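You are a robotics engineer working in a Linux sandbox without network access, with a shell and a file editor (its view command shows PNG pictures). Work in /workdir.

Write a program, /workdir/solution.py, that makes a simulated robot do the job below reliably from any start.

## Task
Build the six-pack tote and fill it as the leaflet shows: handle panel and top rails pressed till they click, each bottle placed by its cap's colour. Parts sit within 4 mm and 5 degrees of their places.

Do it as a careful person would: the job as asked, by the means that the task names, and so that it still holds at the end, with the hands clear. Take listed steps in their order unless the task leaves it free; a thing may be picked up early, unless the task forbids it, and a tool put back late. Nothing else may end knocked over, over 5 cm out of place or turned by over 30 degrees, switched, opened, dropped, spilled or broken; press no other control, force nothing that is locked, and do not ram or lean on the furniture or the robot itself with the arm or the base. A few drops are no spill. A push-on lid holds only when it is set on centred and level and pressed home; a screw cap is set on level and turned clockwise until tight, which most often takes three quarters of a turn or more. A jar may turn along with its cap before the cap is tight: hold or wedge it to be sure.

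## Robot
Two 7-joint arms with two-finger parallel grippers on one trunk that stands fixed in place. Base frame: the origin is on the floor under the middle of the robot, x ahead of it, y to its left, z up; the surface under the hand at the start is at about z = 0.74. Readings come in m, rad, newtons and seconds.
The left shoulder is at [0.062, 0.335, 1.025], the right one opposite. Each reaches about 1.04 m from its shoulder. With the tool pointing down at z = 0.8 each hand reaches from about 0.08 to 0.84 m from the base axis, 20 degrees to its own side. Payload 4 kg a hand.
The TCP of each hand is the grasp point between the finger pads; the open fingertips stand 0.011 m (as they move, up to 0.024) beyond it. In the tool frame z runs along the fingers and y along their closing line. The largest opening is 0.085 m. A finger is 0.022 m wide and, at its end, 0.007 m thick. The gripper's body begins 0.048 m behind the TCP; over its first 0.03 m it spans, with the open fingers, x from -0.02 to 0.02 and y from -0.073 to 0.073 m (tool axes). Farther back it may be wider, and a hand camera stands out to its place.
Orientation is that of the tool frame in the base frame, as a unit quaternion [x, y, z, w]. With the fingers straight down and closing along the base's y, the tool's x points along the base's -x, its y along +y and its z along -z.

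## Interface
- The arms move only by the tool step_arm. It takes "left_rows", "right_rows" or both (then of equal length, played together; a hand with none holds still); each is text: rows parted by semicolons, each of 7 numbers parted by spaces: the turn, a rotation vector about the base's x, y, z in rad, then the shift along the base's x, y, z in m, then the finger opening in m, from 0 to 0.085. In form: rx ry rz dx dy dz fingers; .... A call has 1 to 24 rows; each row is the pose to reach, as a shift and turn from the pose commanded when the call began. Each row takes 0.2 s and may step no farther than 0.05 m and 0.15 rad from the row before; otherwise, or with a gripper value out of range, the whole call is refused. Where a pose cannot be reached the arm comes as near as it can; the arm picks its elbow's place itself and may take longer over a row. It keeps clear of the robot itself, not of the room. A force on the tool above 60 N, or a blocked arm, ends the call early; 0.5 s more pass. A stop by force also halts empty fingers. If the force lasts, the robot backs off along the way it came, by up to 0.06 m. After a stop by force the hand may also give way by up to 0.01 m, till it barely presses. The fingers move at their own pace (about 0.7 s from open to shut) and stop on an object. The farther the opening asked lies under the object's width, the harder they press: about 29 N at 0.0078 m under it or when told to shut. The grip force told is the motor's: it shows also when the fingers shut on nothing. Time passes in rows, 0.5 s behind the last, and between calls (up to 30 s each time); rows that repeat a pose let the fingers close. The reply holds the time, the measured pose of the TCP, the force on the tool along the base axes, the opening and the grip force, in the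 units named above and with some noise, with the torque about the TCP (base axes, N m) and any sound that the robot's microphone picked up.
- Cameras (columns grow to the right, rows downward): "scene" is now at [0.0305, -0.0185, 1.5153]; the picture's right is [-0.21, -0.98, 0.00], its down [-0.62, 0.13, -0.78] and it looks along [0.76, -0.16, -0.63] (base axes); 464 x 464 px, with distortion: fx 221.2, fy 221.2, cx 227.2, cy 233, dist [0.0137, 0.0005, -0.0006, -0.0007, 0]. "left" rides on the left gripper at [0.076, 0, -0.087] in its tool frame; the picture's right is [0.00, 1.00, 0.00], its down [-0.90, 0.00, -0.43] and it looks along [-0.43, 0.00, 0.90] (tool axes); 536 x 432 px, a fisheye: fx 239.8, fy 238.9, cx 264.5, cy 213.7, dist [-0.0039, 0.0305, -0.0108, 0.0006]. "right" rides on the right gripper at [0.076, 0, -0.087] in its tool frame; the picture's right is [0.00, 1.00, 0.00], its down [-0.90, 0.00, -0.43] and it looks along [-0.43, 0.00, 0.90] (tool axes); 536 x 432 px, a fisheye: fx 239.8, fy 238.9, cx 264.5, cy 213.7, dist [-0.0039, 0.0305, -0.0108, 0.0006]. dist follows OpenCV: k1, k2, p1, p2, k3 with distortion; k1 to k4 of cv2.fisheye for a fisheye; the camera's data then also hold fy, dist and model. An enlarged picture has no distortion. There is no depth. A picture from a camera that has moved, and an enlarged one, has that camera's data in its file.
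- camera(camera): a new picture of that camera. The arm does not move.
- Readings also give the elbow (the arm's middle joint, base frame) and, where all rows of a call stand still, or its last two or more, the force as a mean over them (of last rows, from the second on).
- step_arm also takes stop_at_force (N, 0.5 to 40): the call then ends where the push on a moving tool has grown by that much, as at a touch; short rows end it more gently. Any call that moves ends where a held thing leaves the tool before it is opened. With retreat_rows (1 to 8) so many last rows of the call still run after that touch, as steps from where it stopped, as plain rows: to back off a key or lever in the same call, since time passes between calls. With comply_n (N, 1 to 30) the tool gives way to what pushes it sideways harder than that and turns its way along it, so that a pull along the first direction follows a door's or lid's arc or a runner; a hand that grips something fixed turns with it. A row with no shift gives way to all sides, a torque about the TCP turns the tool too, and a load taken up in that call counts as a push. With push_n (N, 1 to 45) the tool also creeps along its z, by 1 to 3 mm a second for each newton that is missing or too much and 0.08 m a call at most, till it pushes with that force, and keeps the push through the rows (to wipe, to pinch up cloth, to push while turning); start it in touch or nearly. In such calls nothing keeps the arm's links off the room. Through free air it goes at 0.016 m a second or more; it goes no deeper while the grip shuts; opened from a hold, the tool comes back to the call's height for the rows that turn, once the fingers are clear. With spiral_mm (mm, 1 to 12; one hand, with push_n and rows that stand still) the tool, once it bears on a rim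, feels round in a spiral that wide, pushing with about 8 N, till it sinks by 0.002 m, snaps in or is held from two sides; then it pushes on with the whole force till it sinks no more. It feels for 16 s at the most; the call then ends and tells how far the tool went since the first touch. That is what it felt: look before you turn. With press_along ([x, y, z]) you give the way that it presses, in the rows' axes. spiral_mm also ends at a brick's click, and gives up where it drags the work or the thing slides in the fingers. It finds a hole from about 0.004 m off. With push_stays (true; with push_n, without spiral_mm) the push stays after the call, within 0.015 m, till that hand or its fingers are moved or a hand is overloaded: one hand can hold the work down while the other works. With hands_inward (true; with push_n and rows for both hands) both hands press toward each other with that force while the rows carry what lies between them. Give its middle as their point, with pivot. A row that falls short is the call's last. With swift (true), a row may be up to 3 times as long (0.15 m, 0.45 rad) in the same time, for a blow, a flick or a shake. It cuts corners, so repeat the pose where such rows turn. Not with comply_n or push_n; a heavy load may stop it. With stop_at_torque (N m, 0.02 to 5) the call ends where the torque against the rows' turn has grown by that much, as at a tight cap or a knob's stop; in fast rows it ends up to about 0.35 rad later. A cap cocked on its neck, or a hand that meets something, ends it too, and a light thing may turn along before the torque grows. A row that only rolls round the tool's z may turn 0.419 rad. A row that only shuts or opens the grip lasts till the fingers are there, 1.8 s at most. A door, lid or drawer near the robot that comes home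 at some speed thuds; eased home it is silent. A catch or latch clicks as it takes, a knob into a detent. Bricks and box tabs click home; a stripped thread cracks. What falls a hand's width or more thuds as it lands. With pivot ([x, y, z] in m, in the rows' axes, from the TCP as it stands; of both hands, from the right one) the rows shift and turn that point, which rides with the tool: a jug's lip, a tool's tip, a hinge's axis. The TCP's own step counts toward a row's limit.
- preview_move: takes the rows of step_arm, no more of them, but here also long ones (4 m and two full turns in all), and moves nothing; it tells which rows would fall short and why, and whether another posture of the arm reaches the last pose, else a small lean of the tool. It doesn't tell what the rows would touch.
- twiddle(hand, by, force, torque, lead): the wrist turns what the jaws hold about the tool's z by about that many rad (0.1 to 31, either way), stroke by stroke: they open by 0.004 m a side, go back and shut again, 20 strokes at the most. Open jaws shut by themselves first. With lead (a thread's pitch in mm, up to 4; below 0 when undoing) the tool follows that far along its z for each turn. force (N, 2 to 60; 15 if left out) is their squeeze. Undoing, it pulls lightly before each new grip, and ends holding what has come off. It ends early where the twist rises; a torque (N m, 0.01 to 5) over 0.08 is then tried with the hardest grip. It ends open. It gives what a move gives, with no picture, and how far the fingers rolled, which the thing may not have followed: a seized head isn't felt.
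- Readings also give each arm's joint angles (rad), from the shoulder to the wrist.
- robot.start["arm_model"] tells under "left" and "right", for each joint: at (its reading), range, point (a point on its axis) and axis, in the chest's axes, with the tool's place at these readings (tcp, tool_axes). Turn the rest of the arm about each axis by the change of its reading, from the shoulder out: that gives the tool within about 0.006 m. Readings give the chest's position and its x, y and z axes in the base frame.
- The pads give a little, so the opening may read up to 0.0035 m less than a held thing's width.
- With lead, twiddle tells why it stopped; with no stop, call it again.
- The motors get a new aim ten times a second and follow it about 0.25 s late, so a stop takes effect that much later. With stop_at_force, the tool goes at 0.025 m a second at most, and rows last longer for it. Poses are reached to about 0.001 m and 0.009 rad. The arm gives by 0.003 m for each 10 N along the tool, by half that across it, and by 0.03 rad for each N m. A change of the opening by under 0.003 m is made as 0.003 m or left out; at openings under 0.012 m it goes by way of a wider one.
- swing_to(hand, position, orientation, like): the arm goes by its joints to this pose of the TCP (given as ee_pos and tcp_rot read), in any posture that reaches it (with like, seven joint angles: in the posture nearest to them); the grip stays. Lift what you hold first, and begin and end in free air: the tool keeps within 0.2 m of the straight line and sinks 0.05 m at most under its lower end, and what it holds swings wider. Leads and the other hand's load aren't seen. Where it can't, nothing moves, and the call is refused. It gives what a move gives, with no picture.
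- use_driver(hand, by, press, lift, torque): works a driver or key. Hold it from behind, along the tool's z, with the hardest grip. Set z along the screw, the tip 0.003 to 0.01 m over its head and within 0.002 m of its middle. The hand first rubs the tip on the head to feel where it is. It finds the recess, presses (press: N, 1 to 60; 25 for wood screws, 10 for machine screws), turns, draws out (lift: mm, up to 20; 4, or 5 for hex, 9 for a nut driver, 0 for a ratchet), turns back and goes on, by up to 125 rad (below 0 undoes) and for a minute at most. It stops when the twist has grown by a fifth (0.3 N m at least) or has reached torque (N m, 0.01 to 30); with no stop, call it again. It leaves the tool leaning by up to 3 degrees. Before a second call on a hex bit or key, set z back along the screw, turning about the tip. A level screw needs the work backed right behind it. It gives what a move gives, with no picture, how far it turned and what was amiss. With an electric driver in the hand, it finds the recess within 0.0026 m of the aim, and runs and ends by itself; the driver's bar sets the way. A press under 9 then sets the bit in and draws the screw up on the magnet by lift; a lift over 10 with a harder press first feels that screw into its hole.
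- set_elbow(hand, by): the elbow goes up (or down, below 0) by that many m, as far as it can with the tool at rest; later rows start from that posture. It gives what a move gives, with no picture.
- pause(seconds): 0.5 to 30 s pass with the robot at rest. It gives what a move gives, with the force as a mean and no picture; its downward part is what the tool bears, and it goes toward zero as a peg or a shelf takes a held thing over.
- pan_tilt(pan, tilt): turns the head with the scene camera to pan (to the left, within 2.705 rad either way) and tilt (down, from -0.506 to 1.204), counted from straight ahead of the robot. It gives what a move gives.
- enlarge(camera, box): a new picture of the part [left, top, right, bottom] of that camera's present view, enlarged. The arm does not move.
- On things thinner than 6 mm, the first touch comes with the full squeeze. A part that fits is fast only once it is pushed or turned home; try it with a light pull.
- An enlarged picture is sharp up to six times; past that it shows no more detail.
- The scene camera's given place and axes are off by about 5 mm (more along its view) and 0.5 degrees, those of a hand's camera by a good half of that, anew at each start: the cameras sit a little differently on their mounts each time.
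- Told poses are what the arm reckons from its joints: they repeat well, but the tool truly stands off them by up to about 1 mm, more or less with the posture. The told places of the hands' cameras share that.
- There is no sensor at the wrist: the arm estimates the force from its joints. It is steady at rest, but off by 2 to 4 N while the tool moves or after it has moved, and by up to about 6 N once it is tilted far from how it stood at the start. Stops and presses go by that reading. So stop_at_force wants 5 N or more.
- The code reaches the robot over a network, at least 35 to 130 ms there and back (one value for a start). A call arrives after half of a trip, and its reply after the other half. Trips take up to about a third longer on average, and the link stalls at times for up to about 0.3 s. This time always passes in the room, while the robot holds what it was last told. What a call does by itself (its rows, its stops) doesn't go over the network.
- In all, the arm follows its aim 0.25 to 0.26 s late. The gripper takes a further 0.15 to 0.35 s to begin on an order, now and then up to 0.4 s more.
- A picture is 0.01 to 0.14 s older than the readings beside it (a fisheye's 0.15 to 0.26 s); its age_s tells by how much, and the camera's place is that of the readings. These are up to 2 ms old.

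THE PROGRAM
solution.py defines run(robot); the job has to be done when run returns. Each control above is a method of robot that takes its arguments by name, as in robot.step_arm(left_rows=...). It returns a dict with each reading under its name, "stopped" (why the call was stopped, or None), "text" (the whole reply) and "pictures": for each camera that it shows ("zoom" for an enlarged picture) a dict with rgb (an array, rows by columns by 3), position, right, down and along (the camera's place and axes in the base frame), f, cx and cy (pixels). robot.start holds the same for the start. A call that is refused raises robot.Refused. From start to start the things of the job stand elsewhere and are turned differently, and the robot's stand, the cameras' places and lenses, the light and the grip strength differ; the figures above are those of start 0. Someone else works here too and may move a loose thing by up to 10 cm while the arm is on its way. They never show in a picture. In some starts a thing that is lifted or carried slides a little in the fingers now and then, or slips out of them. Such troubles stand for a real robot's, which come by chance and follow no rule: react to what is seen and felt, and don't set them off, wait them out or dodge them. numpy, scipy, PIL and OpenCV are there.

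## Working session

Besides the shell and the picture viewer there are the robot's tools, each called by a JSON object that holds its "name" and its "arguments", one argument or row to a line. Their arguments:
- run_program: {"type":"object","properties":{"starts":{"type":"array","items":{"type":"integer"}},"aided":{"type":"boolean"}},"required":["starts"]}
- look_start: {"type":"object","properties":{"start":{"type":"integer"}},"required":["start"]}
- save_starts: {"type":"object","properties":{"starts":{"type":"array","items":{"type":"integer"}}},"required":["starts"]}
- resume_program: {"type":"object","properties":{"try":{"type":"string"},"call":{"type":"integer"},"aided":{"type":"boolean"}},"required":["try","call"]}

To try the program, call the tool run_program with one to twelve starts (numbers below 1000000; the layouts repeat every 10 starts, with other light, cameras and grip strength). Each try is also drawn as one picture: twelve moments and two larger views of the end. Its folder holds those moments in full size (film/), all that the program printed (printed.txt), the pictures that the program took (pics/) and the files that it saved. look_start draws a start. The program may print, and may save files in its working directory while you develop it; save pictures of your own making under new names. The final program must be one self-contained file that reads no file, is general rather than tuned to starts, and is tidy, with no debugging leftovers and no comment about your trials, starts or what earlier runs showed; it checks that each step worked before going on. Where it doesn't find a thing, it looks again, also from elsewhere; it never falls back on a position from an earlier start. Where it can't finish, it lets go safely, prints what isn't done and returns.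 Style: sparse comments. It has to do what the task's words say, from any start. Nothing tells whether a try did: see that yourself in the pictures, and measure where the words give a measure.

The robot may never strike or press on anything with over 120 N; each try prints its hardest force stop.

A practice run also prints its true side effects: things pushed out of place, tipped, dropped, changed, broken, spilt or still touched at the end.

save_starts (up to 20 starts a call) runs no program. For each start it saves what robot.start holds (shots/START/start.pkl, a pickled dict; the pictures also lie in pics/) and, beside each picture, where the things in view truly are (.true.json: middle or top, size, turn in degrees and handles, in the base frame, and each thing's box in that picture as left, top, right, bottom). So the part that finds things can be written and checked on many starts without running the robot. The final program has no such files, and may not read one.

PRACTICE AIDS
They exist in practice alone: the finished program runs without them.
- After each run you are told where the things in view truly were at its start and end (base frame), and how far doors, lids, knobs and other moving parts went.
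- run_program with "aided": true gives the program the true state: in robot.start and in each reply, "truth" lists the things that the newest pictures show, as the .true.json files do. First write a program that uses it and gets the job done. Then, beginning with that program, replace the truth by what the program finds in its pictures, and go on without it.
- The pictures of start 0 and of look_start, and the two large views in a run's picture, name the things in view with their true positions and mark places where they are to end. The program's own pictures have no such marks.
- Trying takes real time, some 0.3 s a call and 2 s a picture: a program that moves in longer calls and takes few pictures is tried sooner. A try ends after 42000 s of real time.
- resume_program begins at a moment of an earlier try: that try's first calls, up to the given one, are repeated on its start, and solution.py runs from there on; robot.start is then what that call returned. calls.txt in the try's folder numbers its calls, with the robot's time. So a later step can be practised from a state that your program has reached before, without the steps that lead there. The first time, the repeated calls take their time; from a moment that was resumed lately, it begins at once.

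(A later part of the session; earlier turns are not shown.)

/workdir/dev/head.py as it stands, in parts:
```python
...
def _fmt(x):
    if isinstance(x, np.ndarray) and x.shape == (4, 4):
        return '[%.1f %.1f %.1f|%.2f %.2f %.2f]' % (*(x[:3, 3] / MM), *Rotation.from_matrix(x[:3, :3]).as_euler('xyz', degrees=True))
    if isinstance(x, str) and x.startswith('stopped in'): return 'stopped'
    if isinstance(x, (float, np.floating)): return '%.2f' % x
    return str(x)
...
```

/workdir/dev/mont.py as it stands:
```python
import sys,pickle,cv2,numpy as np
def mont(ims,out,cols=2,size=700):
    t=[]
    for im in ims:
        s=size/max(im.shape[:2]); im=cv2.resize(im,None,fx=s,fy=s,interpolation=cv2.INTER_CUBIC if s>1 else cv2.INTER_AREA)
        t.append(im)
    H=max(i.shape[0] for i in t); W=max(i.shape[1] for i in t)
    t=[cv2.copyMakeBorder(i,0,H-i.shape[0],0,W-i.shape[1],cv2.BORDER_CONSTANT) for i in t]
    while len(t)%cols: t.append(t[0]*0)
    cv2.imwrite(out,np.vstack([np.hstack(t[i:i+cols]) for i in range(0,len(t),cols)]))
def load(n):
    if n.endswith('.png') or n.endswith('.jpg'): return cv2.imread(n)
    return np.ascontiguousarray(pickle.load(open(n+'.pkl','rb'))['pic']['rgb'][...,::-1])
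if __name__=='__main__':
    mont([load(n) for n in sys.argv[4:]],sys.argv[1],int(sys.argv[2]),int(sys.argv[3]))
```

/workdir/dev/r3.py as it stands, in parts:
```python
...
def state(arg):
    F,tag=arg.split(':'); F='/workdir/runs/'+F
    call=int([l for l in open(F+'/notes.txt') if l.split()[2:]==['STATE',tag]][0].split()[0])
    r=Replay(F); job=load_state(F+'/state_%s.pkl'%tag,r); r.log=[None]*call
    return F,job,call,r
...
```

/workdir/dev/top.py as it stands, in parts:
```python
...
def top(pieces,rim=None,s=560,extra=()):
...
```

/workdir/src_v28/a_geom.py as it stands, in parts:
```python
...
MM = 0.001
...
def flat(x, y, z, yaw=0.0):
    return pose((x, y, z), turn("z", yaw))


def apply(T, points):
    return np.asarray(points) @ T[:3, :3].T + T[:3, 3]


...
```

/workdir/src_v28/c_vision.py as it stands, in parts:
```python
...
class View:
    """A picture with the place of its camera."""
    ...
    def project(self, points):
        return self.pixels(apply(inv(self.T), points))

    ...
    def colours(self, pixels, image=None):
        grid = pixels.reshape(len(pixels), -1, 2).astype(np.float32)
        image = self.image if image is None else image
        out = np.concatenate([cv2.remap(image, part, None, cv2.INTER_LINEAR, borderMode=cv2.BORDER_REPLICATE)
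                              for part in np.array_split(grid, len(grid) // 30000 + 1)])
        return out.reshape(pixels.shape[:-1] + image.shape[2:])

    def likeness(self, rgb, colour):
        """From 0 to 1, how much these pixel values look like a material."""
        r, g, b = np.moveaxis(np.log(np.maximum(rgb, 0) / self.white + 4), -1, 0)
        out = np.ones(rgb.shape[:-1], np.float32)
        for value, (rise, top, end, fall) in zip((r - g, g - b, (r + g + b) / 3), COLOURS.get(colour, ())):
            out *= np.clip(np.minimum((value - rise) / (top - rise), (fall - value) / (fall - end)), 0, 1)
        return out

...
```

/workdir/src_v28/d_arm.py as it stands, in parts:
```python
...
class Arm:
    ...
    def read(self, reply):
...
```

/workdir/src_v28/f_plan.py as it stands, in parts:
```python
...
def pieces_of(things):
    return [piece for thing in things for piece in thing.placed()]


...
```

View /workdir/runs/030_start118/film.png

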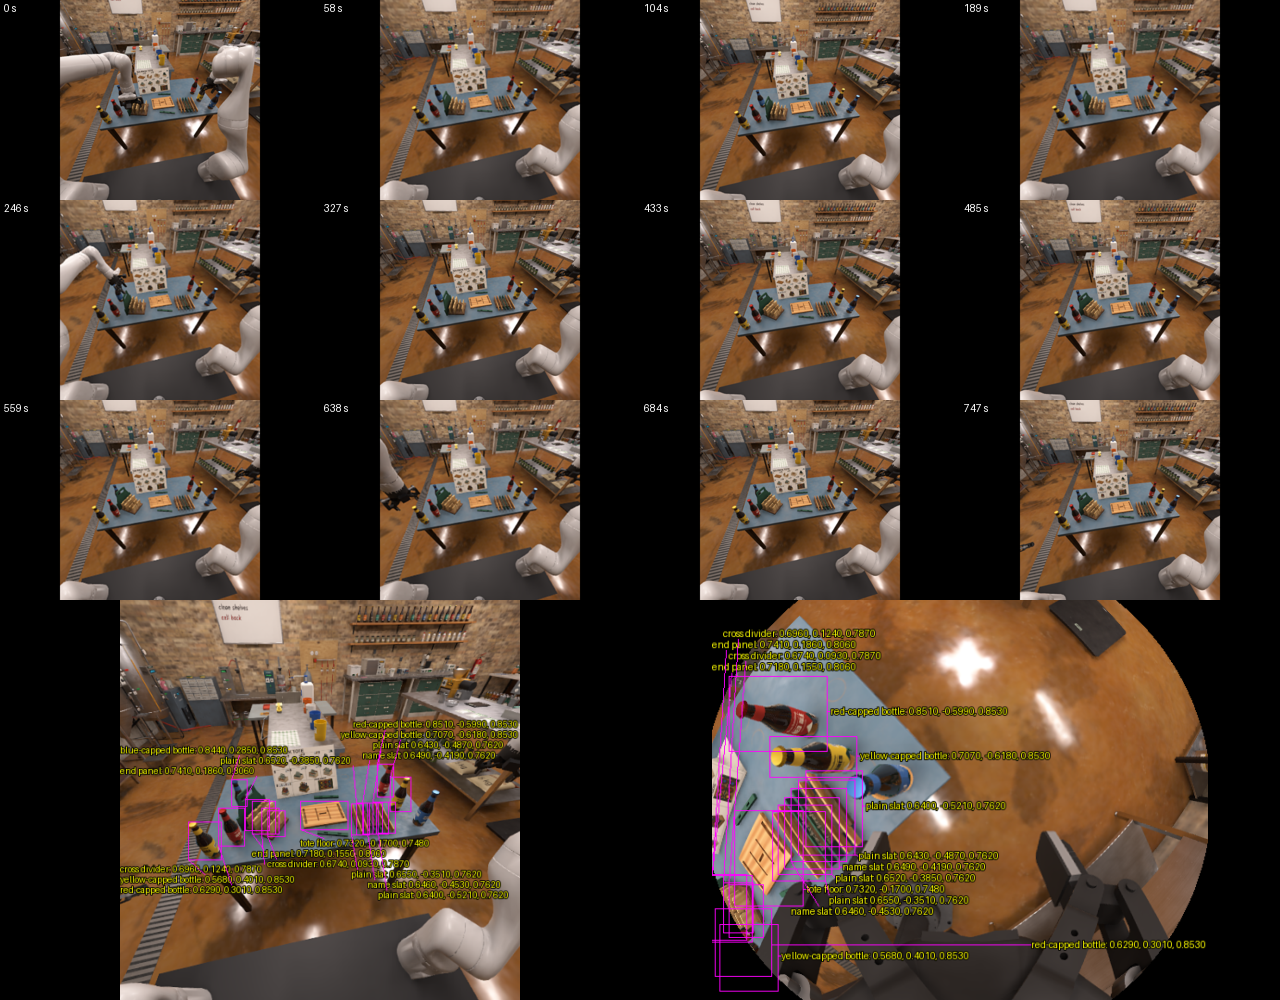

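```bash
cd /workdir; cat src/c_vision.py; ls runs/030_start118 runs/030_start118/pics | head -80; head -40 runs/030_start118/calls.txt | cut -c1-160; cat dev/r3.py dev/top.py dev/head.py
```

```text
# ---------------------------------------------------------------- pictures and edge fitting

# Each material's span of red over green, green over blue and brightness, as logarithms.
ANY = (-9, -8, 8, 9)
COLOURS = {"wood": ((0.0, 0.08, 0.7, 0.9), (0.1, 0.22, 0.9, 1.2), (2.8, 3.3, 8, 9)),
           "rack": ((0.08, 0.18, 0.7, 0.9), (0.0, 0.08, 0.5, 0.7), (2.0, 2.6, 4.5, 4.9)),
           "green": ((-9, -8, -0.3, -0.15), (0.0, 0.1, 8, 9), (1.8, 2.3, 4.6, 4.9)),
           "yellow": ((-0.1, 0.0, 0.3, 0.45), (0.5, 0.75, 8, 9), (3.0, 3.4, 8, 9)),
           "red": ((0.6, 0.85, 8, 9), (-0.4, -0.2, 0.3, 0.5), (2.6, 3.0, 8, 9)),
           "blue": ((-9, -8, -0.45, -0.3), (-9, -8, -0.28, -0.16), (2.8, 3.2, 8, 9)),
           "glass": ((-0.15, 0.0, 8, 9), ANY, (-9, -8, 3.5, 4.0)),
           "table": ((-0.45, -0.32, -0.1, -0.02), (-0.26, -0.18, 0.04, 0.12), (3.3, 3.8, 8, 9)),
           "paper": ((-0.04, 0.0, 0.16, 0.22), (-0.06, -0.02, 0.16, 0.24), (4.2, 4.5, 8, 9))}
CAPS = ("yellow", "red", "blue")


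class View:
    """A picture with the place of its camera."""

    def __init__(self, picture, camera, mount=np.zeros(6), white=np.ones(3), blockers=()):
        self.picture, self.camera, self.white, self.blockers = picture, camera, white, list(blockers)
        axes = np.array([picture["right"], picture["down"], picture["along"]]).T
        self.told = pose(picture["position"], Rotation.from_matrix(axes).as_matrix())
        self.T = nudged(self.told, mount)
        self.f = np.array([picture["f"], picture.get("fy", picture["f"])])
        self.centre = np.array([picture["cx"], picture["cy"]])
        self.image = cv2.GaussianBlur(picture["rgb"].astype(np.float32), (0, 0), 0.6)
        self.size = np.array(self.image.shape[1::-1])

    def pixels(self, local):
        x, y, z = np.moveaxis(local, -1, 0)
        model, k = self.picture.get("model"), self.picture.get("dist")
        if model == "fisheye":
            r = np.hypot(x, y) + 1e-12
            t = np.arctan2(r, z)
            scale = t * (1 + k[0] * t ** 2 + k[1] * t ** 4 + k[2] * t ** 6 + k[3] * t ** 8) / r
            scale = np.where(t < 1.05, scale, 1e3 / r)
        else:
            scale = 1 / np.maximum(z, 1e-4)
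            if model == "radial":
                r2 = np.minimum((x * x + y * y) * scale ** 2, 9)
                scale = scale * (1 + k[0] * r2 + k[1] * r2 ** 2)
        return np.stack([x * scale, y * scale], -1) * self.f + self.centre

    def project(self, points):
        return self.pixels(apply(inv(self.T), points))

    def rays(self, pixels):
        xy = (np.asarray(pixels, float) - self.centre) / self.f
        if self.picture.get("model") == "fisheye":
            slopes = np.tan(np.linspace(1e-6, 1.04, 100))
            marks = (self.pixels(np.c_[slopes, 0 * slopes, np.ones(100)])[:, 0] - self.centre[0]) / self.f[0]
            xy *= np.interp(np.linalg.norm(xy, axis=-1, keepdims=True), marks, slopes / marks)
        return unit(np.concatenate([xy, np.ones_like(xy[..., :1])], -1) @ self.T[:3, :3].T)

    def inside(self, pixels, margin=3):
        return ((pixels > margin) & (pixels < self.size - 1 - margin)).all(-1)

    def colours(self, pixels, image=None):
        grid = pixels.reshape(len(pixels), -1, 2).astype(np.float32)
        image = self.image if image is None else image
        out = np.concatenate([cv2.remap(image, part, None, cv2.INTER_LINEAR, borderMode=cv2.BORDER_REPLICATE)
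                              for part in np.array_split(grid, len(grid) // 30000 + 1)])
        return out.reshape(pixels.shape[:-1] + image.shape[2:])

    def likeness(self, rgb, colour):
        """From 0 to 1, how much these pixel values look like a material."""
        r, g, b = np.moveaxis(np.log(np.maximum(rgb, 0) / self.white + 4), -1, 0)
        out = np.ones(rgb.shape[:-1], np.float32)
        for value, (rise, top, end, fall) in zip((r - g, g - b, (r + g + b) / 3), COLOURS.get(colour, ())):
            out *= np.clip(np.minimum((value - rise) / (top - rise), (fall - value) / (fall - end)), 0, 1)
        return out

    def cover(self, pieces):
        """The pixels on which these pieces lie."""
        mask = np.zeros(self.image.shape[:2], np.uint8)
        for shape, T in pieces:
            for corners in shape.corners:
                pixels = self.project(apply(T, corners))
                pixels = pixels[(np.abs(pixels) < 5000).all(1)]
                if len(pixels) > 2:
                    cv2.fillConvexPoly(mask, cv2.convexHull(pixels.round().astype(np.int32)), 1)
        return mask > 0


class Body:
    """Shapes that move as one, with a pose and how far that may be off."""

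    def __init__(self, pieces, T, doubt=None):
        self.pieces = [(pieces, np.eye(4))] if isinstance(pieces, Shape) else pieces
        self.T, self.doubt = T.copy(), doubt
        self.support, self.seen, self.error = 0.0, 0, doubt

    def placed(self, T=None):
        return [(shape, (self.T if T is None else T) @ t) for shape, t in self.pieces]

    def corners(self):
        return np.vstack([apply(T, shape.hull) for shape, T in self.placed()])


def round_samples(shape, eye):
    """Points on the outline and the rims of a label or a cap; glass mirrors too much to be of use."""
    rows = []
    if shape.colour not in (None, "glass"):
        (r0, z0), (r1, z1) = shape.profile
        slope = (r1 - r0) / (z1 - z0)
        for z in np.arange(z0 + 4 * MM, z1 - 3 * MM, 4 * MM):
            r = r0 + slope * (z - z0)
            cosine = (r + slope * (eye[2] - z)) / np.hypot(eye[0], eye[1])
            if abs(cosine) < 0.9:
                for a in np.arctan2(eye[1], eye[0]) + np.arccos(cosine) * np.array([-1, 1]):
                    out = about(2, a)[:, 0]
                    rows.append([r * out + z * UP, unit(slope * out + UP), -out])
        for (r, z, way), a in product(((r0, z0, 1), (r1, z1, -1)), np.arange(30) * np.pi / 15):
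            out = about(2, a)[:, 0]
            point = r * out + z * UP
            if unit(out - slope * UP) @ unit(eye - point) > 0.15:
                rows.append([point, np.cross(UP, out), way * unit(slope * out + UP)])
            elif shape.colour == "cap" and way < 0 and unit(eye - point)[2] > 0.15:
                rows.append([point, np.cross(UP, out), -out])
    return np.array(rows).reshape(-1, 3, 3).transpose(1, 0, 2)


def outline_samples(shape, T, view, spacing):
    """Points on the edges of a shape that face the camera: place, direction, and the way into the shape."""
    eye = apply(inv(T), view.T[:3, 3])
    if shape.profile is not None:
        points, along, inward = round_samples(shape, eye)
        return apply(T, points), along @ T[:3, :3].T, inward @ T[:3, :3].T
    a, b, first, second = np.array(shape.edges).transpose(1, 0, 2)
    sight = unit(eye - (a + b) / 2)
    facing = np.maximum((first * sight).sum(1), (second * sight).sum(1)) > 0.02
    a, b, inward = a[facing], b[facing], -unit(first + second)[facing]
    length = np.linalg.norm(view.project(apply(T, a)) - view.project(apply(T, b)), axis=1)
    count = np.minimum(np.minimum(length / spacing, np.linalg.norm(b - a, axis=1) / (2 * MM)) + 0.5, 40).astype(int)
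    index = np.repeat(np.arange(len(a)), count)
    share = (np.arange(len(index)) - np.repeat(np.cumsum(count) - count, count) + 0.5) / count[index]
    points = a[index] + (0.03 + 0.94 * share[:, None]) * (b - a)[index]
    return apply(T, points), unit(b - a)[index] @ T[:3, :3].T, inward[index] @ T[:3, :3].T


class Edges:
    """The visible edge points of a body in a view, and the steps in the picture near each."""
    STEP, PEAKS = 0.5, 6

    def __init__(self, body, view, obstacles, reach, spacing):
        found = [(*outline_samples(shape, T, view, spacing), shape.colour) for shape, T in body.placed()]
        points, along, inward = (np.vstack([f[i] for f in found]) for i in range(3))
        colour = np.concatenate([[str(f[3])] * len(f[0]) for f in found])
        eye = view.T[:3, 3]
        keep = view.inside(view.project(points), 5)
        keep[keep] = ~hidden(eye, points[keep] - 0.5 * MM * inward[keep], obstacles, -0.4 * MM)
        keep[keep] = ~hidden(eye, points[keep], view.blockers, 2.5 * MM)
        self.points, along, inward, colour = points[keep], along[keep], inward[keep], colour[keep]
        self.body, self.view, self.count = body, view, int(keep.sum())
        if not self.count:
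            return
        self.pixels = view.project(self.points)
        tangent = unit(view.project(self.points + 1e-4 * along) - self.pixels)
        self.normal = tangent[:, ::-1] * (1, -1)
        self.normal *= np.where(((view.project(self.points + 1e-4 * inward) - self.pixels) * self.normal).sum(1) > 0,
                                -1, 1)[:, None]
        pull = np.stack([((view.project(self.points + 1e-5 * e) - self.pixels) * self.normal).sum(1) / 1e-5
                         for e in np.eye(3)], 1)
        self.scale = np.linalg.norm(pull, axis=1) * MM
        self.by_body, self.by_view = self.lever(pull, body.T), -self.lever(pull, view.T)
        self.find_steps(tangent, colour, min(reach * np.median(self.scale) + 3, 45))

    def lever(self, pull, T):
        return np.c_[pull @ T[:3, :3], np.cross(self.points - T[:3, 3], pull) @ T[:3, :3]]

    def find_steps(self, tangent, colour, reach):
        marks = np.arange(-int(reach / self.STEP) - 4, int(reach / self.STEP) + 5) * self.STEP
        line = self.pixels[:, None] + marks[:, None] * self.normal[:, None]
        rgb = np.mean([self.view.colours(line + s * tangent[:, None]) for s in (-2, -1, 0, 1, 2)], 0)
        rise = np.linalg.norm(rgb[:, 2:] - rgb[:, :-2], axis=2)
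        left, middle, right = rise[:, 2:-4], rise[:, 3:-3], rise[:, 4:-2]
        place = marks[4:-4] + self.STEP * (left - right) / np.minimum(2 * (left + right - 2 * middle), -1e-6)
        strength = np.maximum(middle / (rgb[:, 4:-4].mean(2) + 40) - 0.015, 0)
        strength = strength / (strength + 0.06) * ((middle > left) & (middle >= right))
        for name in set(colour):
            rows = colour == name
            likeness = np.maximum(self.view.likeness(rgb[rows, :-8], name), self.view.likeness(rgb[rows, 2:-6], name))
            strength[rows] *= np.interp(likeness, (0, 1), (0.4 if name in CAPS else 0.1, 1))
        best = np.argsort(-strength, axis=1)[:, :self.PEAKS]
        self.strength = np.take_along_axis(strength, best, 1)
        self.steps = np.where(self.strength > 0, np.take_along_axis(place, best, 1), 1e3)


def fit(views, bodies, others=(), reach=(4.0, 1.5, 1.0), view_doubt=None, spacing=7.0):
    """Moves the bodies (and, given a doubt, the cameras) till their edges lie on those in the views.

    Each entry of reach is one round and tells how far, in mm, it searches.
    """
    movers = list(bodies) + (list(views) if view_doubt is not None else [])
    doubt = np.concatenate([b.doubt for b in bodies] + [view_doubt] * (len(movers) - len(bodies)))
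    first = [m.T.copy() for m in movers]
    rng = np.random.default_rng(0)
    for distance in reach:
        obstacles = [piece for b in bodies for piece in b.placed()] + list(others)
        sets = [Edges(b, v, obstacles, distance, spacing * (1.5 if distance > 3 else 1)) for v in views for b in bodies]
        sets = [e for e in sets if e.count]
        if not sets:
            break
        J = np.zeros((sum(e.count for e in sets), len(doubt)))
        owner = np.concatenate([[bodies.index(e.body)] * e.count for e in sets])
        row = 0
        for e in sets:
            for mover, block in ((e.body, e.by_body), (e.view, e.by_view)):
                if mover in movers:
                    J[row:row + e.count, 6 * movers.index(mover):][:, :6] = block
            row += e.count
        J *= doubt
        steps, strength, scale = (np.concatenate([getattr(e, key) for e in sets]) for key in ("steps", "strength", "scale"))
        fine = np.hypot(0.6, 0.3 * scale)
        moved = np.concatenate([offset(a, m.T) for a, m in zip(first, movers)]) / doubt

        def score(x, blur):
            near = strength * np.exp(-0.5 * ((steps - (J @ x)[:, None]) / blur[:, None]) ** 2)
            return near.max(1).sum() - 2 * np.sum((x + moved) ** 2)

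        def climb(x, blurs):
            for blur in blurs:
                for _ in range(3):
                    miss = steps - (J @ x)[:, None]
                    near = strength ** 2 * np.exp(-0.5 * (miss / blur[:, None]) ** 2)
                    near /= near.sum(1, keepdims=True) + 0.1
                    weight = 0.25 * near.sum(1) / blur ** 2
                    H = J.T @ (J * weight[:, None]) + np.eye(len(x))
                    x = x + np.linalg.solve(H, J.T @ (0.25 * (near * miss).sum(1) / blur ** 2) - x - moved)
            return x, H

        wide = np.hypot(fine, 0.25 * distance * scale)
        starts = [np.zeros(len(doubt))]
        if distance > 2:
            guesses = rng.normal(size=(600, len(doubt)))
            guesses *= np.minimum(1, distance * rng.uniform(0.3, 1, 600) / np.abs(guesses @ J.T / scale).max(1))[:, None]
            starts += sorted(guesses, key=lambda x: -score(x, wide))[:8]
        results = [climb(x, (wide, (wide + fine) / 2, fine)) for x in starts] + [climb(starts[0], (fine, fine))]
        x, H = max(results, key=lambda r: score(r[0], fine))
        error = np.sqrt(np.diag(np.linalg.inv(H))) * doubt
        hit = (np.minimum(strength / 0.4, 1) * (np.abs(steps - (J @ x)[:, None]) < 1.5 * fine[:, None])).max(1)
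        for i, mover in enumerate(movers):
            mover.T = nudged(mover.T, (x * doubt)[6 * i:6 * i + 6])
            if i < len(bodies):
                mover.seen, mover.error = int((owner == i).sum()), error[6 * i:6 * i + 6]
                mover.support = hit[owner == i].sum() / max(mover.seen, 1)
    return bodies


def stencil(pieces, view, count):
    """Points that a view shows of some pieces, by colour, and a fringe of points beside them."""
    local = apply(inv(view.T), np.vstack([apply(T, shape.hull) for shape, T in pieces]))
    depth = local[:, 2].mean()
    across = local[:, :2] / np.maximum(local[:, 2:], 0.3 * depth) * depth
    low, high = across.min(0) - 0.015, across.max(0) + 0.015
    step = np.sqrt(np.prod(high - low) / 3000)
    u, v = np.meshgrid(np.arange(low[0], high[0], step), np.arange(low[1], high[1], step))
    eye, through = view.T[:3, 3], apply(view.T, np.c_[u.ravel(), v.ravel(), np.full(u.size, depth)])
    share, which = cast(eye, through, pieces)
    on = which >= 0
    distance = cv2.distanceTransform((~on).reshape(u.shape).astype(np.uint8), cv2.DIST_L2, 3).ravel() * step
    rng = np.random.default_rng(0)
    picks, fringe = rng.permutation(np.flatnonzero(on))[:count], (distance > 0.003) & (distance < 0.012)
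    colours = np.array([str(shape.colour) for shape, _ in pieces])[which[picks]]
    points = eye + share[picks, None] * (through[picks] - eye)
    return {c: points[colours == c] for c in sorted(set(colours)) if c in COLOURS}, rng.permutation(through[fringe])[:count // 2]


def search(body, view, places, yaws, others=()):
    """Slides and turns a body to where its colours best match the view; tells how well, from 0 to 1."""
    names = {shape.colour for shape, _ in body.pieces} & set(COLOURS)
    sharp = {c: view.likeness(view.image, c) for c in names}
    sharp["fringe"] = np.max([sharp[c] for c in names - {"table"}], 0)
    unknown = view.cover(list(others) + view.blockers)
    for image in sharp.values():
        image[unknown] = 0.2
    per_metre = view.f[0] / np.linalg.norm(body.T[:3, 3] - view.T[:3, 3])
    lying = flat(0, 0, 0, -yaw_of(body.T)) @ pose(body.T[2, 3] * UP, body.T[:3, :3])

    def best(places, yaws, blur, count, keep):
        maps = {c: np.pad(cv2.GaussianBlur(m, (0, 0), blur * per_metre), 1) for c, m in sharp.items()}
        middle, found = places.mean(0), []
        moves = (np.c_[places - middle, np.zeros(len(places))] @ view.T[:3, :3]).astype(np.float32)

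        def total(points, colour):
            local = apply(inv(view.T), points).astype(np.float32) + moves[:, None]
            return view.colours(view.pixels(local) + 1, maps[colour]).sum(1)

        for yaw in yaws:
            T = flat(*middle, 0, yaw) @ lying
            inner, fringe = stencil([(shape, T @ t) for shape, t in body.pieces], view, count)
            scores = sum(total(p, c) for c, p in inner.items()) / sum(map(len, inner.values()))
            scores = scores - 0.5 * total(fringe, "fringe") / len(fringe)
            found += [(scores[i], places[i], yaw) for i in np.argsort(-scores)[:keep]]
        return sorted(found, key=lambda f: -f[0])

    def distinct(found, count, distance, angle):
        leads = []
        for _, place, yaw in found:
            if all(np.linalg.norm(place - p) > distance or abs(wrap(yaw - a)) > angle for p, a in leads):
                leads.append((place, yaw))
                if len(leads) == count:
                    break
        return leads

    def refine(place, yaw):
        for step in (0.007, 0.005, 0.002):
            turns = np.arange(-2, 3) * step * 450 if len(yaws) > 1 else np.zeros(1)
            score, place, yaw = best(grid(place, 3 * step, step), yaw + turns, step / 2, 400, 1)[0]
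        return score, place, yaw

    spots = distinct(best(places, yaws[::2], 0.009, 120, 60), 3, 0.07, 360)
    leads = sorted((f for place, _ in spots for f in best(grid(place, 0.048, 0.008), yaws, 0.005, 200, 3)), key=lambda f: -f[0])
    score, place, yaw = max((refine(*lead) for lead in distinct(leads, 4, 0.02, 10)), key=lambda f: f[0])
    body.T = flat(*place, 0, yaw) @ lying
    return score


def grid(middle, reach, step):
    marks = np.arange(-round(reach / step), round(reach / step) + 1) * step
    return np.array(list(product(marks, marks))) + middle[:2]


runs/030_start118:
calls.txt
film
film.png
log.pkl
notes.txt
pics
printed.txt
solution.py
state_e1.pkl
state_e10.pkl
state_e11.pkl
state_e12.pkl
state_e13.pkl
state_e14.pkl
state_e15.pkl
state_e16.pkl
state_e2.pkl
state_e3.pkl
state_e4.pkl
state_e5.pkl
state_e6.pkl
state_e7.pkl
state_e8.pkl
state_e9.pkl

runs/030_start118/pics:
000_left.json
000_left.png
000_right.json
000_right.png
000_scene.json
000_scene.png
007_scene.json
007_scene.png
009_scene.json
009_scene.png
010_zoom.json
010_zoom.png
011_zoom.json
011_zoom.png
014_left.json
014_left.png
021_left.json
021_left.png
023_left.json
023_left.png
030_right.json
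030_right.png
034_right.json
034_right.png
037_right.json
037_right.png
048_scene.json
048_scene.png
050_scene.json
050_scene.png
051_zoom.json
051_zoom.png
052_zoom.json
052_zoom.png
061_scene.json
061_scene.png
063_scene.json
063_scene.png
064_zoom.json
064_zoom.png
065_zoom.json
065_zoom.png
068_left.json
068_left.png
070_left.json
070_left.png
075_right.json
075_right.png
076_zoom.json
076_zoom.png
079_right.json
079_right.png
087_scene.json
1 3.4 s step_arm
2 12.5 s swing_to
3 15.9 s step_arm
4 25.8 s swing_to
5 25.8 s camera
6 27.0 s pan_tilt
7 27.1 s camera
8 27.1 s enlarge
9 35.5 s enlarge
10 40.4 s step_arm
11 40.4 s camera
12 42.2 s step_arm
13 46.1 s step_arm
14 49.3 s set_elbow
15 50.3 s step_arm
16 50.4 s camera
17 53.6 s step_arm
18 53.7 s camera
19 58.1 s step_arm
20 59.4 s set_elbow
21 63.1 s step_arm
22 66.9 s step_arm
23 66.9 s camera
24 71.9 s step_arm
25 75.0 s set_elbow
26 75.0 s camera
27 78.3 s step_arm
28 78.3 s camera
29 82.2 s step_arm
30 85.1 s step_arm
31 86.3 s set_elbow
32 89.8 s step_arm
33 94.0 s swing_to
34 98.2 s step_arm
35 103.1 s swing_to
36 103.1 s camera
37 104.3 s pan_tilt
38 104.3 s camera
39 104.4 s enlarge
40 112.9 s enlarge
# r3.py RUN_startS:lK ... : replays the first look after a loss, shows clues
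exec(open('/workdir/dev/top.py').read())
import sys,re
def state(arg):
    F,tag=arg.split(':'); F='/workdir/runs/'+F
    call=int([l for l in open(F+'/notes.txt') if l.split()[2:]==['STATE',tag]][0].split()[0])
    r=Replay(F); job=load_state(F+'/state_%s.pkl'%tag,r); r.log=[None]*call
    return F,job,call,r
if __name__=='__main__' and len(sys.argv)>1 and sys.argv[0].endswith('r3.py'):
    ims=[]
    for arg in sys.argv[1:]:
        F,job,call,r=state(arg); thing=job.lost[-1]
        pics=[i+1 for i in range(call,call+14) if r.all[i][2]['pictures']]
        vs=views_at(F,job,pics); print([(c,v.camera) for c,v in zip(pics,vs)])
        ov=[v for v in vs if v.camera=='scene'][2 if len(job.family(job.floor))>0 else 0]
        c=Clues(ov,thing.shape.colour,job.around(),*thing.trace)
        box=apply(thing.T,thing.shape.hull)
        ims+=[crop(thing.trace[0],box,40,400),crop(ov,box,40,400)]
        ov.picture=dict(ov.picture,rgb=(np.clip(c.votes*127+128,0,255)/1.3*ov.white.mean()).astype(np.uint8)[...,None].repeat(3,2)); ims.append(crop(ov,box,40,400))
    mont(ims,'/tmp/m.png',3,330)
exec(open('/workdir/dev/rep.py').read())
COL={'wood':(120,180,220),'green':(60,140,40),'rack':(40,70,110),'paper':(230,230,230),'red':(40,40,220),'yellow':(0,220,240),'blue':(220,90,30),'glass':(20,40,60),'None':(150,150,150)}
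def top(pieces,rim=None,s=560,extra=()):
    im=np.full((int(.85*s),int(1.5*s),3),255,np.uint8)
    P=lambda p:np.round(np.c_[(0.62-np.asarray(p)[:,1])*s,(1.2-np.asarray(p)[:,0])*s]).astype(np.int32)
    if rim is not None: cv2.fillConvexPoly(im,P(rim),(200,190,170))
    for x in np.arange(.4,1.21,.1): cv2.line(im,(0,int((1.2-x)*s)),(im.shape[1],int((1.2-x)*s)),(220,220,220)); cv2.putText(im,'%.1f'%x,(0,int((1.2-x)*s)),0,.4,0)
    for y in np.arange(-.8,.61,.1): cv2.line(im,(int((.62-y)*s),0),(int((.62-y)*s),im.shape[0]),(220,220,220)); cv2.putText(im,'%.1f'%y,(int((.62-y)*s),im.shape[0]-3),0,.35,0)
    L=[(apply(T,c),sh.colour) for sh,T in pieces for c in sh.corners]
    for c,col in sorted(L,key=lambda l:l[0][:,2].max()):
        h=cv2.convexHull(P(c)); cv2.fillConvexPoly(im,h,COL.get(str(col),(150,150,150))); cv2.polylines(im,[h],True,(0,0,0),1)
    return im
class Stub:
    def __init__(self,start): self.start=start
def world(folder,cls=None):
    w=pickle.load(open(folder+'/world.pkl','rb')); st=pickle.load(open(folder+'/log.pkl','rb'))['start']
    b=(cls or Bench)(Stub(st)); b.rim,b.height=w['rim'],w['height']
    b.table=Shape().solid([(*c/MM,z) for c in b.rim for z in (-40,0)])
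    kinds={k.name:k for k in [END_PANEL,CROSS_DIVIDER,HANDLE_PANEL,PLAIN,NAMED,TOP_RAIL,*BOTTLES.values()]}
    shapes={'floor':FLOOR,'leaflet':LEAFLET,'panel rack':PANEL_RACK,'slat rack':SLAT_RACK}
    b.things=[part(kinds[n],T) if n in kinds else Thing(n,shapes[n],T) for n,T,_ in w['things']]
    for t,(_,_,i) in zip(b.things,w['things']): t.base=None if i is None else b.things[i]
    b.floor,b.leaflet=b.things[:2]
    g=grid(np.array([.8,0]),.96,.012); g=np.c_[g,np.full(len(g),b.height)]; b.top=g[b.on_table(g,.01)]
    for a in b.arms.values(): a.T=a.aim=a.rest; a.elbow=a.posture(a.T)[1]
    return b
def views_at(folder,job,calls):
    r=Replay(folder); out=[]
    for c in calls:
        n,kw,rep=r.all[c-1]
        if not rep['pictures']: continue
        for i in range(c-1,-1,-1):
            if 'left_ee_pos' in r.all[i][2]:
                for a in job.arms.values(): l,a.load=a.load,None; a.read(r.all[i][2]); a.load=l
                break
        cam=kw['camera']
        bl=[p for name,a in job.arms.items() for p in a.pieces() if name!=cam or p[0] is not CAMERA]
        out.append(View(r.pic(c-1),cam,job.eyes.mount[cam],job.eyes.white[cam],bl))
    return out
def crop(v,pts,m=14,size=600,marks=()):
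    p=v.project(pts); c=p.mean(0); h=np.ptp(p,axis=0).max()/2+m; s=size/2/h
    M=np.array([[s,0,size/2-s*c[0]],[0,s,size/2-s*c[1]]])
    im=cv2.warpAffine(np.clip(v.picture['rgb'][...,::-1]*1.3/v.white.mean(),0,255).astype(np.uint8),M,(size,size),flags=cv2.INTER_CUBIC)
    for q in marks:
        u=v.project(q)@M[:,:2].T+M[:,2]
        for x in u: cv2.circle(im,tuple(np.round(x).astype(int)),2,(0,255,0),-1)
    return im
# ---- dev only
import pickle as _pk, time as _time, traceback as _tb
np.set_printoptions(precision=2, suppress=True, linewidth=220)
class Recorder:
    def __init__(self, robot):
        self._r, self.start, self.Refused, self.log, self.t = robot, robot.start, robot.Refused, [], 0
    def __getattr__(self, name):
        def call(**kw):
            r = getattr(self._r, name)(**kw)
            self.t = r.get('t', self.t)
            slim = dict(r); slim['pictures'] = {k: {a: b for a, b in p.items() if a != 'rgb'} for k, p in (r.get('pictures') or {}).items()}
            self.log.append((name, kw, slim))
            if r.get('stopped'): note('STOP', r['stopped'][8:75])
            extra = [l for l in r['text'].splitlines() if name not in ('camera', 'enlarge') and not l.startswith(('t:', 'left_', 'right_', 'chest', 'head pan', 'stopped', 'left joints allow', 'right joints allow'))]
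            extra = [l for l in extra if name != 'set_elbow']
            if extra: note('TEXT', ' / '.join(extra)[:300])
            return r
        return call
    def save(self):
        _pk.dump(dict(start=self.start, log=self.log), open('log.pkl', 'wb'))
_rec, _out = [None], [None]
def _fmt(x):
    if isinstance(x, np.ndarray) and x.shape == (4, 4):
        return '[%.1f %.1f %.1f|%.2f %.2f %.2f]' % (*(x[:3, 3] / MM), *Rotation.from_matrix(x[:3, :3]).as_euler('xyz', degrees=True))
    if isinstance(x, str) and x.startswith('stopped in'): return 'stopped'
    if isinstance(x, (float, np.floating)): return '%.2f' % x
    return str(x)
def note(*a):
    r = _rec[0]
    print('%4d %4.0f' % ((len(r.log), r.t) if r else (0, 0)), *map(_fmt, a), file=_out[0], flush=True)
def run(robot):
    rec = _rec[0] = Recorder(robot); _out[0] = open('notes.txt', 'w')
    try: main(rec)
    except Exception as e:
        note(_tb.format_exc() if not isinstance(e, Trouble) else 'TROUBLE ' + str(e)); print(repr(e)[:100])
    finally: rec.save(); _out[0].close()
def _named():
    out = {}
    for k, v in globals().items():
        if isinstance(v, (Shape, Kind, type)) or k in ('LEAFLET', 'LEAFLET_FOOT'): out[k] = v
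    for c in CAPS:
        out['B' + c] = BOTTLES[c]; out['P' + c] = bottle_pieces(c)
    return out
def save_state(job, tag):
    ids = {id(v): k for k, v in _named().items() if not isinstance(v, type) or v.__module__ == Job.__module__}; ids[id(job.robot)] = 'robot'
    class P(_pk.Pickler):
        def persistent_id(self, o): return ids.get(id(o))
    for v in job.eyes.lens.values(): v.image = None; v.picture = {k: x for k, x in v.picture.items() if k != 'rgb'}
    P(open('state_%s.pkl' % tag, 'wb')).dump(job); note('STATE', tag)
def load_state(path, robot):
    names = dict(_named(), robot=robot)
    class U(_pk.Unpickler):
        def persistent_load(self, k): return names[k]
    return U(open(path, 'rb')).load()
```

```bash
cd /workdir; cat dev/rep.py; cat > /tmp/s1.py <<'E'
exec(open('/workdir/dev/r3.py').read())
F,job,call,r=state('030_start118:e1')
print(job.height, job.rim, job.top.mean(0), job.eyes.white)
for t in job.things: print(t.name,_fmt(t.T))
cv2.imwrite('/tmp/t.png',top(pieces_of(job.things),job.rim))
E
python3 /tmp/s1.py; P=runs/030_start118/pics; python3 dev/mont.py /tmp/m.png 3 460 $P/009_scene.png $P/010_zoom.png $P/011_zoom.png $P/014_left.png $P/021_left.png $P/023_left.png $P/030_right.png $P/034_right.png $P/037_right.png
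```

```text
# replay harness: exec(open('dev/rep.py').read()); robot=Replay('runs/..'); then call job code
exec(open('/workdir/dev/off.py').read())
exec(open('/workdir/dev/head.py').read())
import os
class Done(BaseException): pass
class Replay:
    class Refused(Exception): pass
    def __init__(self,folder,upto=1e9):
        d=pickle.load(open(folder+'/log.pkl','rb')); self.start,self.all=d['start'],d['log']; self.log=[]; self.t=0; self.upto=upto
        self.files=[f for f in sorted(glob.glob(folder+'/pics/*.png'),key=lambda f:int(os.path.basename(f).split('_')[0])) if not os.path.basename(f).startswith('000')]
        k=max(len(self.files)-sum(len(r['pictures']) for _,_,r in self.all),0); self.file_of={}
        for i,(n,kw,r) in enumerate(self.all):
            for c in r['pictures']:
                self.file_of[i,c]=self.files[k] if k<len(self.files) else None; k+=1
        _rec[0]=self
    def pic(self,i):
        c,p=list(self.all[i][2]['pictures'].items())[0]; return dict(p,rgb=cv2.imread(self.file_of[i,c])[...,::-1].copy())
    def __getattr__(self,name):
        def call(**kw):
            i=len(self.log)
            if i>=min(len(self.all),self.upto): raise Done()
            n,k,r=self.all[i]
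            if n!=name: print('DIVERGED at',i,n,name); raise Done()
            self.log.append(n); self.t=r.get('t',self.t); r=dict(r); r['pictures']={c:self.pic(i) for c in r['pictures']}
            return r
        return call
FITS=[]
_fit=fit
def fit(views,bodies,others=(),*a,**k):
    pre=[b.T.copy() for b in bodies]; vpre=[v.T.copy() for v in views]; r=_fit(views,bodies,others,*a,**k)
    FITS.append(dict(call=len(_rec[0].log),views=views,bodies=[Body(b.pieces,b.T,b.doubt) for b in bodies],pre=pre,vpre=vpre,others=list(others),a=a,k=k,support=[(round(float(b.support),2),b.seen) for b in bodies])); del FITS[:-14]
    return r
def drawfit(f,s=2):
    return [draw(v,f['bodies'],f['others'],s,1/v.white.mean()) for v in f['views']]
exec(open('/workdir/dev/m1.py').read())
0.74 [[ 0.5  -0.78]
 [ 1.22 -0.78]
 [ 1.22  0.46]
 [ 0.5   0.46]] [ 0.86 -0.16  0.74] {'scene': array([1.51, 1.38, 1.39]), 'right': array([1.13, 1.03, 1.04]), 'left': array([1.22, 1.15, 1.17])}
floor [718.0 79.0 756.0|0.00 0.00 78.60]
leaflet [949.0 -117.0 740.0|0.00 0.00 2.85]
panel rack [686.0 98.0 740.0|0.00 0.00 -10.20]
divider [672.5 23.2 758.0|0.00 0.00 -10.20]
divider [679.3 60.6 758.0|0.00 0.00 -10.20]
end panel [686.0 98.0 758.0|0.00 0.00 -10.20]
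end panel [692.7 135.4 758.0|0.00 0.00 -10.20]
handle panel [699.5 172.8 758.0|0.00 0.00 -10.20]
slat rack [654.0 -446.0 740.0|0.00 0.00 -4.65]
plain slat [647.1 -530.7 746.0|0.00 0.00 -4.65]
plain slat [649.9 -496.8 746.0|0.00 0.00 -4.65]
name slat [652.6 -462.9 746.0|0.00 0.00 -4.65]
name slat [655.4 -429.1 746.0|0.00 0.00 -4.65]
plain slat [658.1 -395.2 746.0|0.00 0.00 -4.65]
plain slat [660.9 -361.3 746.0|0.00 0.00 -4.65]
yellow-capped bottle [714.0 -632.0 740.0|0.00 0.00 0.00]
red-capped bottle [628.0 294.0 740.0|0.00 0.00 0.00]
blue-capped bottle [846.0 280.0 740.0|0.00 0.00 0.00]
yellow-capped bottle [567.0 395.0 740.0|0.00 0.00 0.00]
red-capped bottle [861.0 -616.0 740.0|0.00 0.00 0.00]
blue-capped bottle [582.0 -708.0 740.0|0.00 0.00 0.00]
top rail [587.0 -202.0 740.0|0.00 0.00 75.15]
top rail [890.0 -234.0 740.0|0.00 0.00 -96.30]
```

View /tmp/m.png

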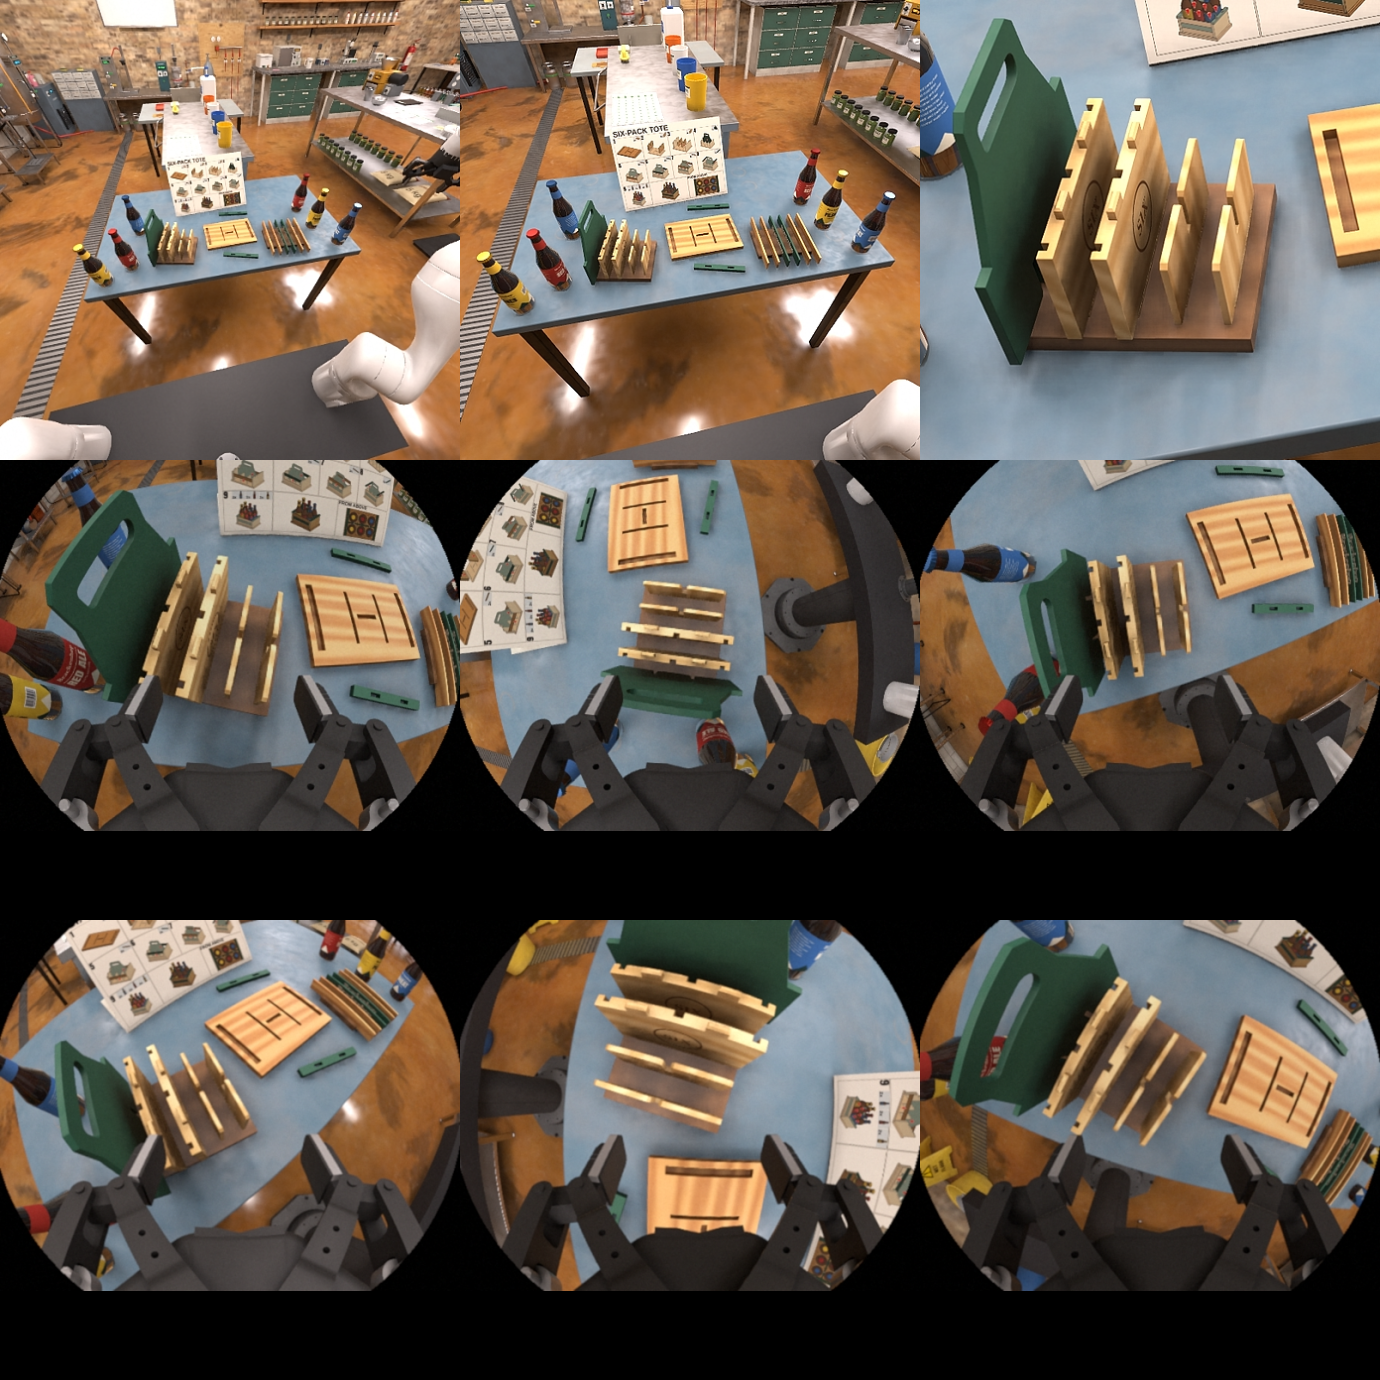

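```bash
cd /workdir; cat dev/off.py; cat > dev/sv.py <<'E'
# sv.py [runs...] : the survey's search on recorded first pictures
import sys,os,time
os.environ['OMP_NUM_THREADS']=os.environ['OPENBLAS_NUM_THREADS']='1'
exec(open('/workdir/dev/top.py').read())
import json,re
cv2.setNumThreads(1)
def picture(f):
    d=json.load(open(f[:-4]+'.json')); d['rgb']=cv2.imread(f)[...,::-1].copy(); return d
def firsts(F):
    fs=sorted(glob.glob(F+'/pics/*.png'),key=lambda f:int(os.path.basename(f).split('_')[0]))
    return [f for f in fs if not os.path.basename(f).startswith('000')][:3]
def runs():
    out={}
    for F in sorted(glob.glob('/workdir/runs/0*_start*')):
        fs=firsts(F)
        if len(fs)==3 and [f.split('_')[-1] for f in fs]==['scene.png','scene.png','zoom.png'] and int(os.path.basename(fs[0])[:3])<12: out[int(F.split('start')[1])]=F
    return out
E
cat > /tmp/s2.py <<'E'
exec(open('/workdir/dev/sv.py').read())
R=runs(); print(len(R),sorted(R))
print(open(firsts(R[118])[2][:-4]+'.json').read())
v=View(picture(firsts(R[118])[2]),'scene',white=np.array([1.51,1.38,1.39]))
T=flat(.732,-.17,.756,1)
pts=apply(T,[(x*MM,y*MM,0) for x in range(-70,71,20) for y in (-80,60)])
rgb=v.colours(v.project(pts)); print(np.c_[rgb,v.likeness(rgb,'wood')])
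E
python3 /tmp/s2.py; ls shots | head -50
```

```text
import pickle,glob,time
for f in sorted(glob.glob(__import__('os').environ.get('SRC','/workdir/src')+'/[a-y]_*.py')): exec(compile(open(f).read(),f,'exec'))
exec(open('/workdir/dev/mont.py').read().split("if __name__")[0])
np.set_printoptions(precision=3,suppress=True,linewidth=200)
def L(n): return pickle.load(open(n+'.pkl','rb'))
def tool(d,h): return pose(d['state'][h+'_ee_pos'],Rotation.from_quat(d['state'][h+'_tcp_rot']).as_matrix())
def V(n,mount=np.zeros(6)):
    d=L(n); bl=[(gripper_shape(int(1000*d["state"][h+"_gripper_width"])),tool(d,h)) for h in HANDS]
    v=View(d['pic'],d['cam'],mount,blockers=bl); v.d=d; return v
def draw(view,bodies,others=(),s=2,gain=1.2):
    im=cv2.resize(np.clip(view.picture['rgb'][...,::-1]*gain,0,255).astype(np.uint8),None,fx=s,fy=s,interpolation=cv2.INTER_CUBIC)
    obs=[p for b in bodies for p in b.placed()]+list(others)
    for b in bodies:
        e=Edges(b,view,obs,1.5,7)
        if not e.count: continue
        ok=((np.abs(e.steps)<1.5*np.hypot(.6,.3*e.scale)[:,None])*e.strength).max(1)>.25
        for p,o in zip(e.pixels,ok): cv2.circle(im,tuple(np.round(((p+.5)*s-.5)*8).astype(int)),10,(0,255,0) if o else (0,0,255),-1,cv2.LINE_AA,3)
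    return im
def residuals(views,body,others=(),minn=3):
    """per model edge: mean outward residual in mm"""
    for shape,T in body.placed():
        E=np.array(shape.edges); out={}
        for v in views:
            e=Edges(body,v,body.placed()+list(others),1.5,4)
            if not e.count: continue
            P=apply(inv(T),e.points)
            w=e.strength*np.exp(-.5*(e.steps/(1.0*e.scale[:,None]))**2); k=w.argmax(1); r=e.steps[np.arange(e.count),k]/e.scale; ok=w.max(1)>.25
            for i,(a,b,n1,n2) in enumerate(E):
                t=np.clip((P-a)@(b-a)/np.sum((b-a)**2),0,1); on=(np.linalg.norm(a+t[:,None]*(b-a)-P,axis=1)<1e-5)&ok
                if on.sum()>=minn: out.setdefault(i,[]).append('%+.2f(%d)'%(np.median(r[on]),on.sum()))
        for i in sorted(out): print(np.round(E[i,0]/MM,1),np.round(E[i,1]/MM,1),' '.join(out[i]))
def show(T): return '[%.1f %.1f %.1f] rpy %s'%(*(T[:3,3]/MM),np.round(Rotation.from_matrix(T[:3,:3]).as_euler('xyz',degrees=True),2))
85 [0, 1, 2, 3, 4, 5, 6, 7, 8, 9, 11, 12, 15, 16, 17, 24, 27, 30, 31, 32, 33, 34, 35, 36, 37, 38, 39, 40, 41, 42, 43, 44, 45, 46, 47, 48, 49, 50, 51, 52, 53, 54, 55, 56, 57, 60, 61, 62, 63, 64, 65, 67, 69, 71, 73, 74, 75, 77, 79, 82, 83, 84, 85, 86, 88, 100, 101, 102, 103, 104, 105, 106, 107, 108, 109, 110, 111, 112, 113, 114, 115, 116, 117, 118, 119]
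{"position": [0.0258, -0.0164, 1.5055], "right": [-0.1972, -0.9804, 0.0], "down": [-0.6998, 0.1408, -0.7004], "along": [0.6866, -0.1381, -0.7138], "f": 296.4, "cx": 238.9, "cy": 234.4, "age_s": 0.032}
[[254.78 232.48 149.53   0.02]
 [251.14 210.6  132.39   1.  ]
 [251.19 203.23 126.76   1.  ]
 [254.97 235.33 149.46   0.  ]
 [253.84 221.84 143.41   0.55]
 [253.64 222.45 137.84   0.5 ]
 [254.03 230.73 149.85   0.08]
 [250.83 187.51 111.32   1.  ]
 [247.16 201.54 125.39   1.  ]
 [253.89 227.52 144.97   0.24]
 [253.26 226.67 142.07   0.26]
 [249.48 205.83 128.84   1.  ]
 [244.72 196.37 115.62   1.  ]
 [243.72 190.33 112.96   1.  ]
 [242.98 191.72 112.59   1.  ]
 [250.39 207.95 126.22   1.  ]]
0
1
2
3
4
5
6
7
8
9
```

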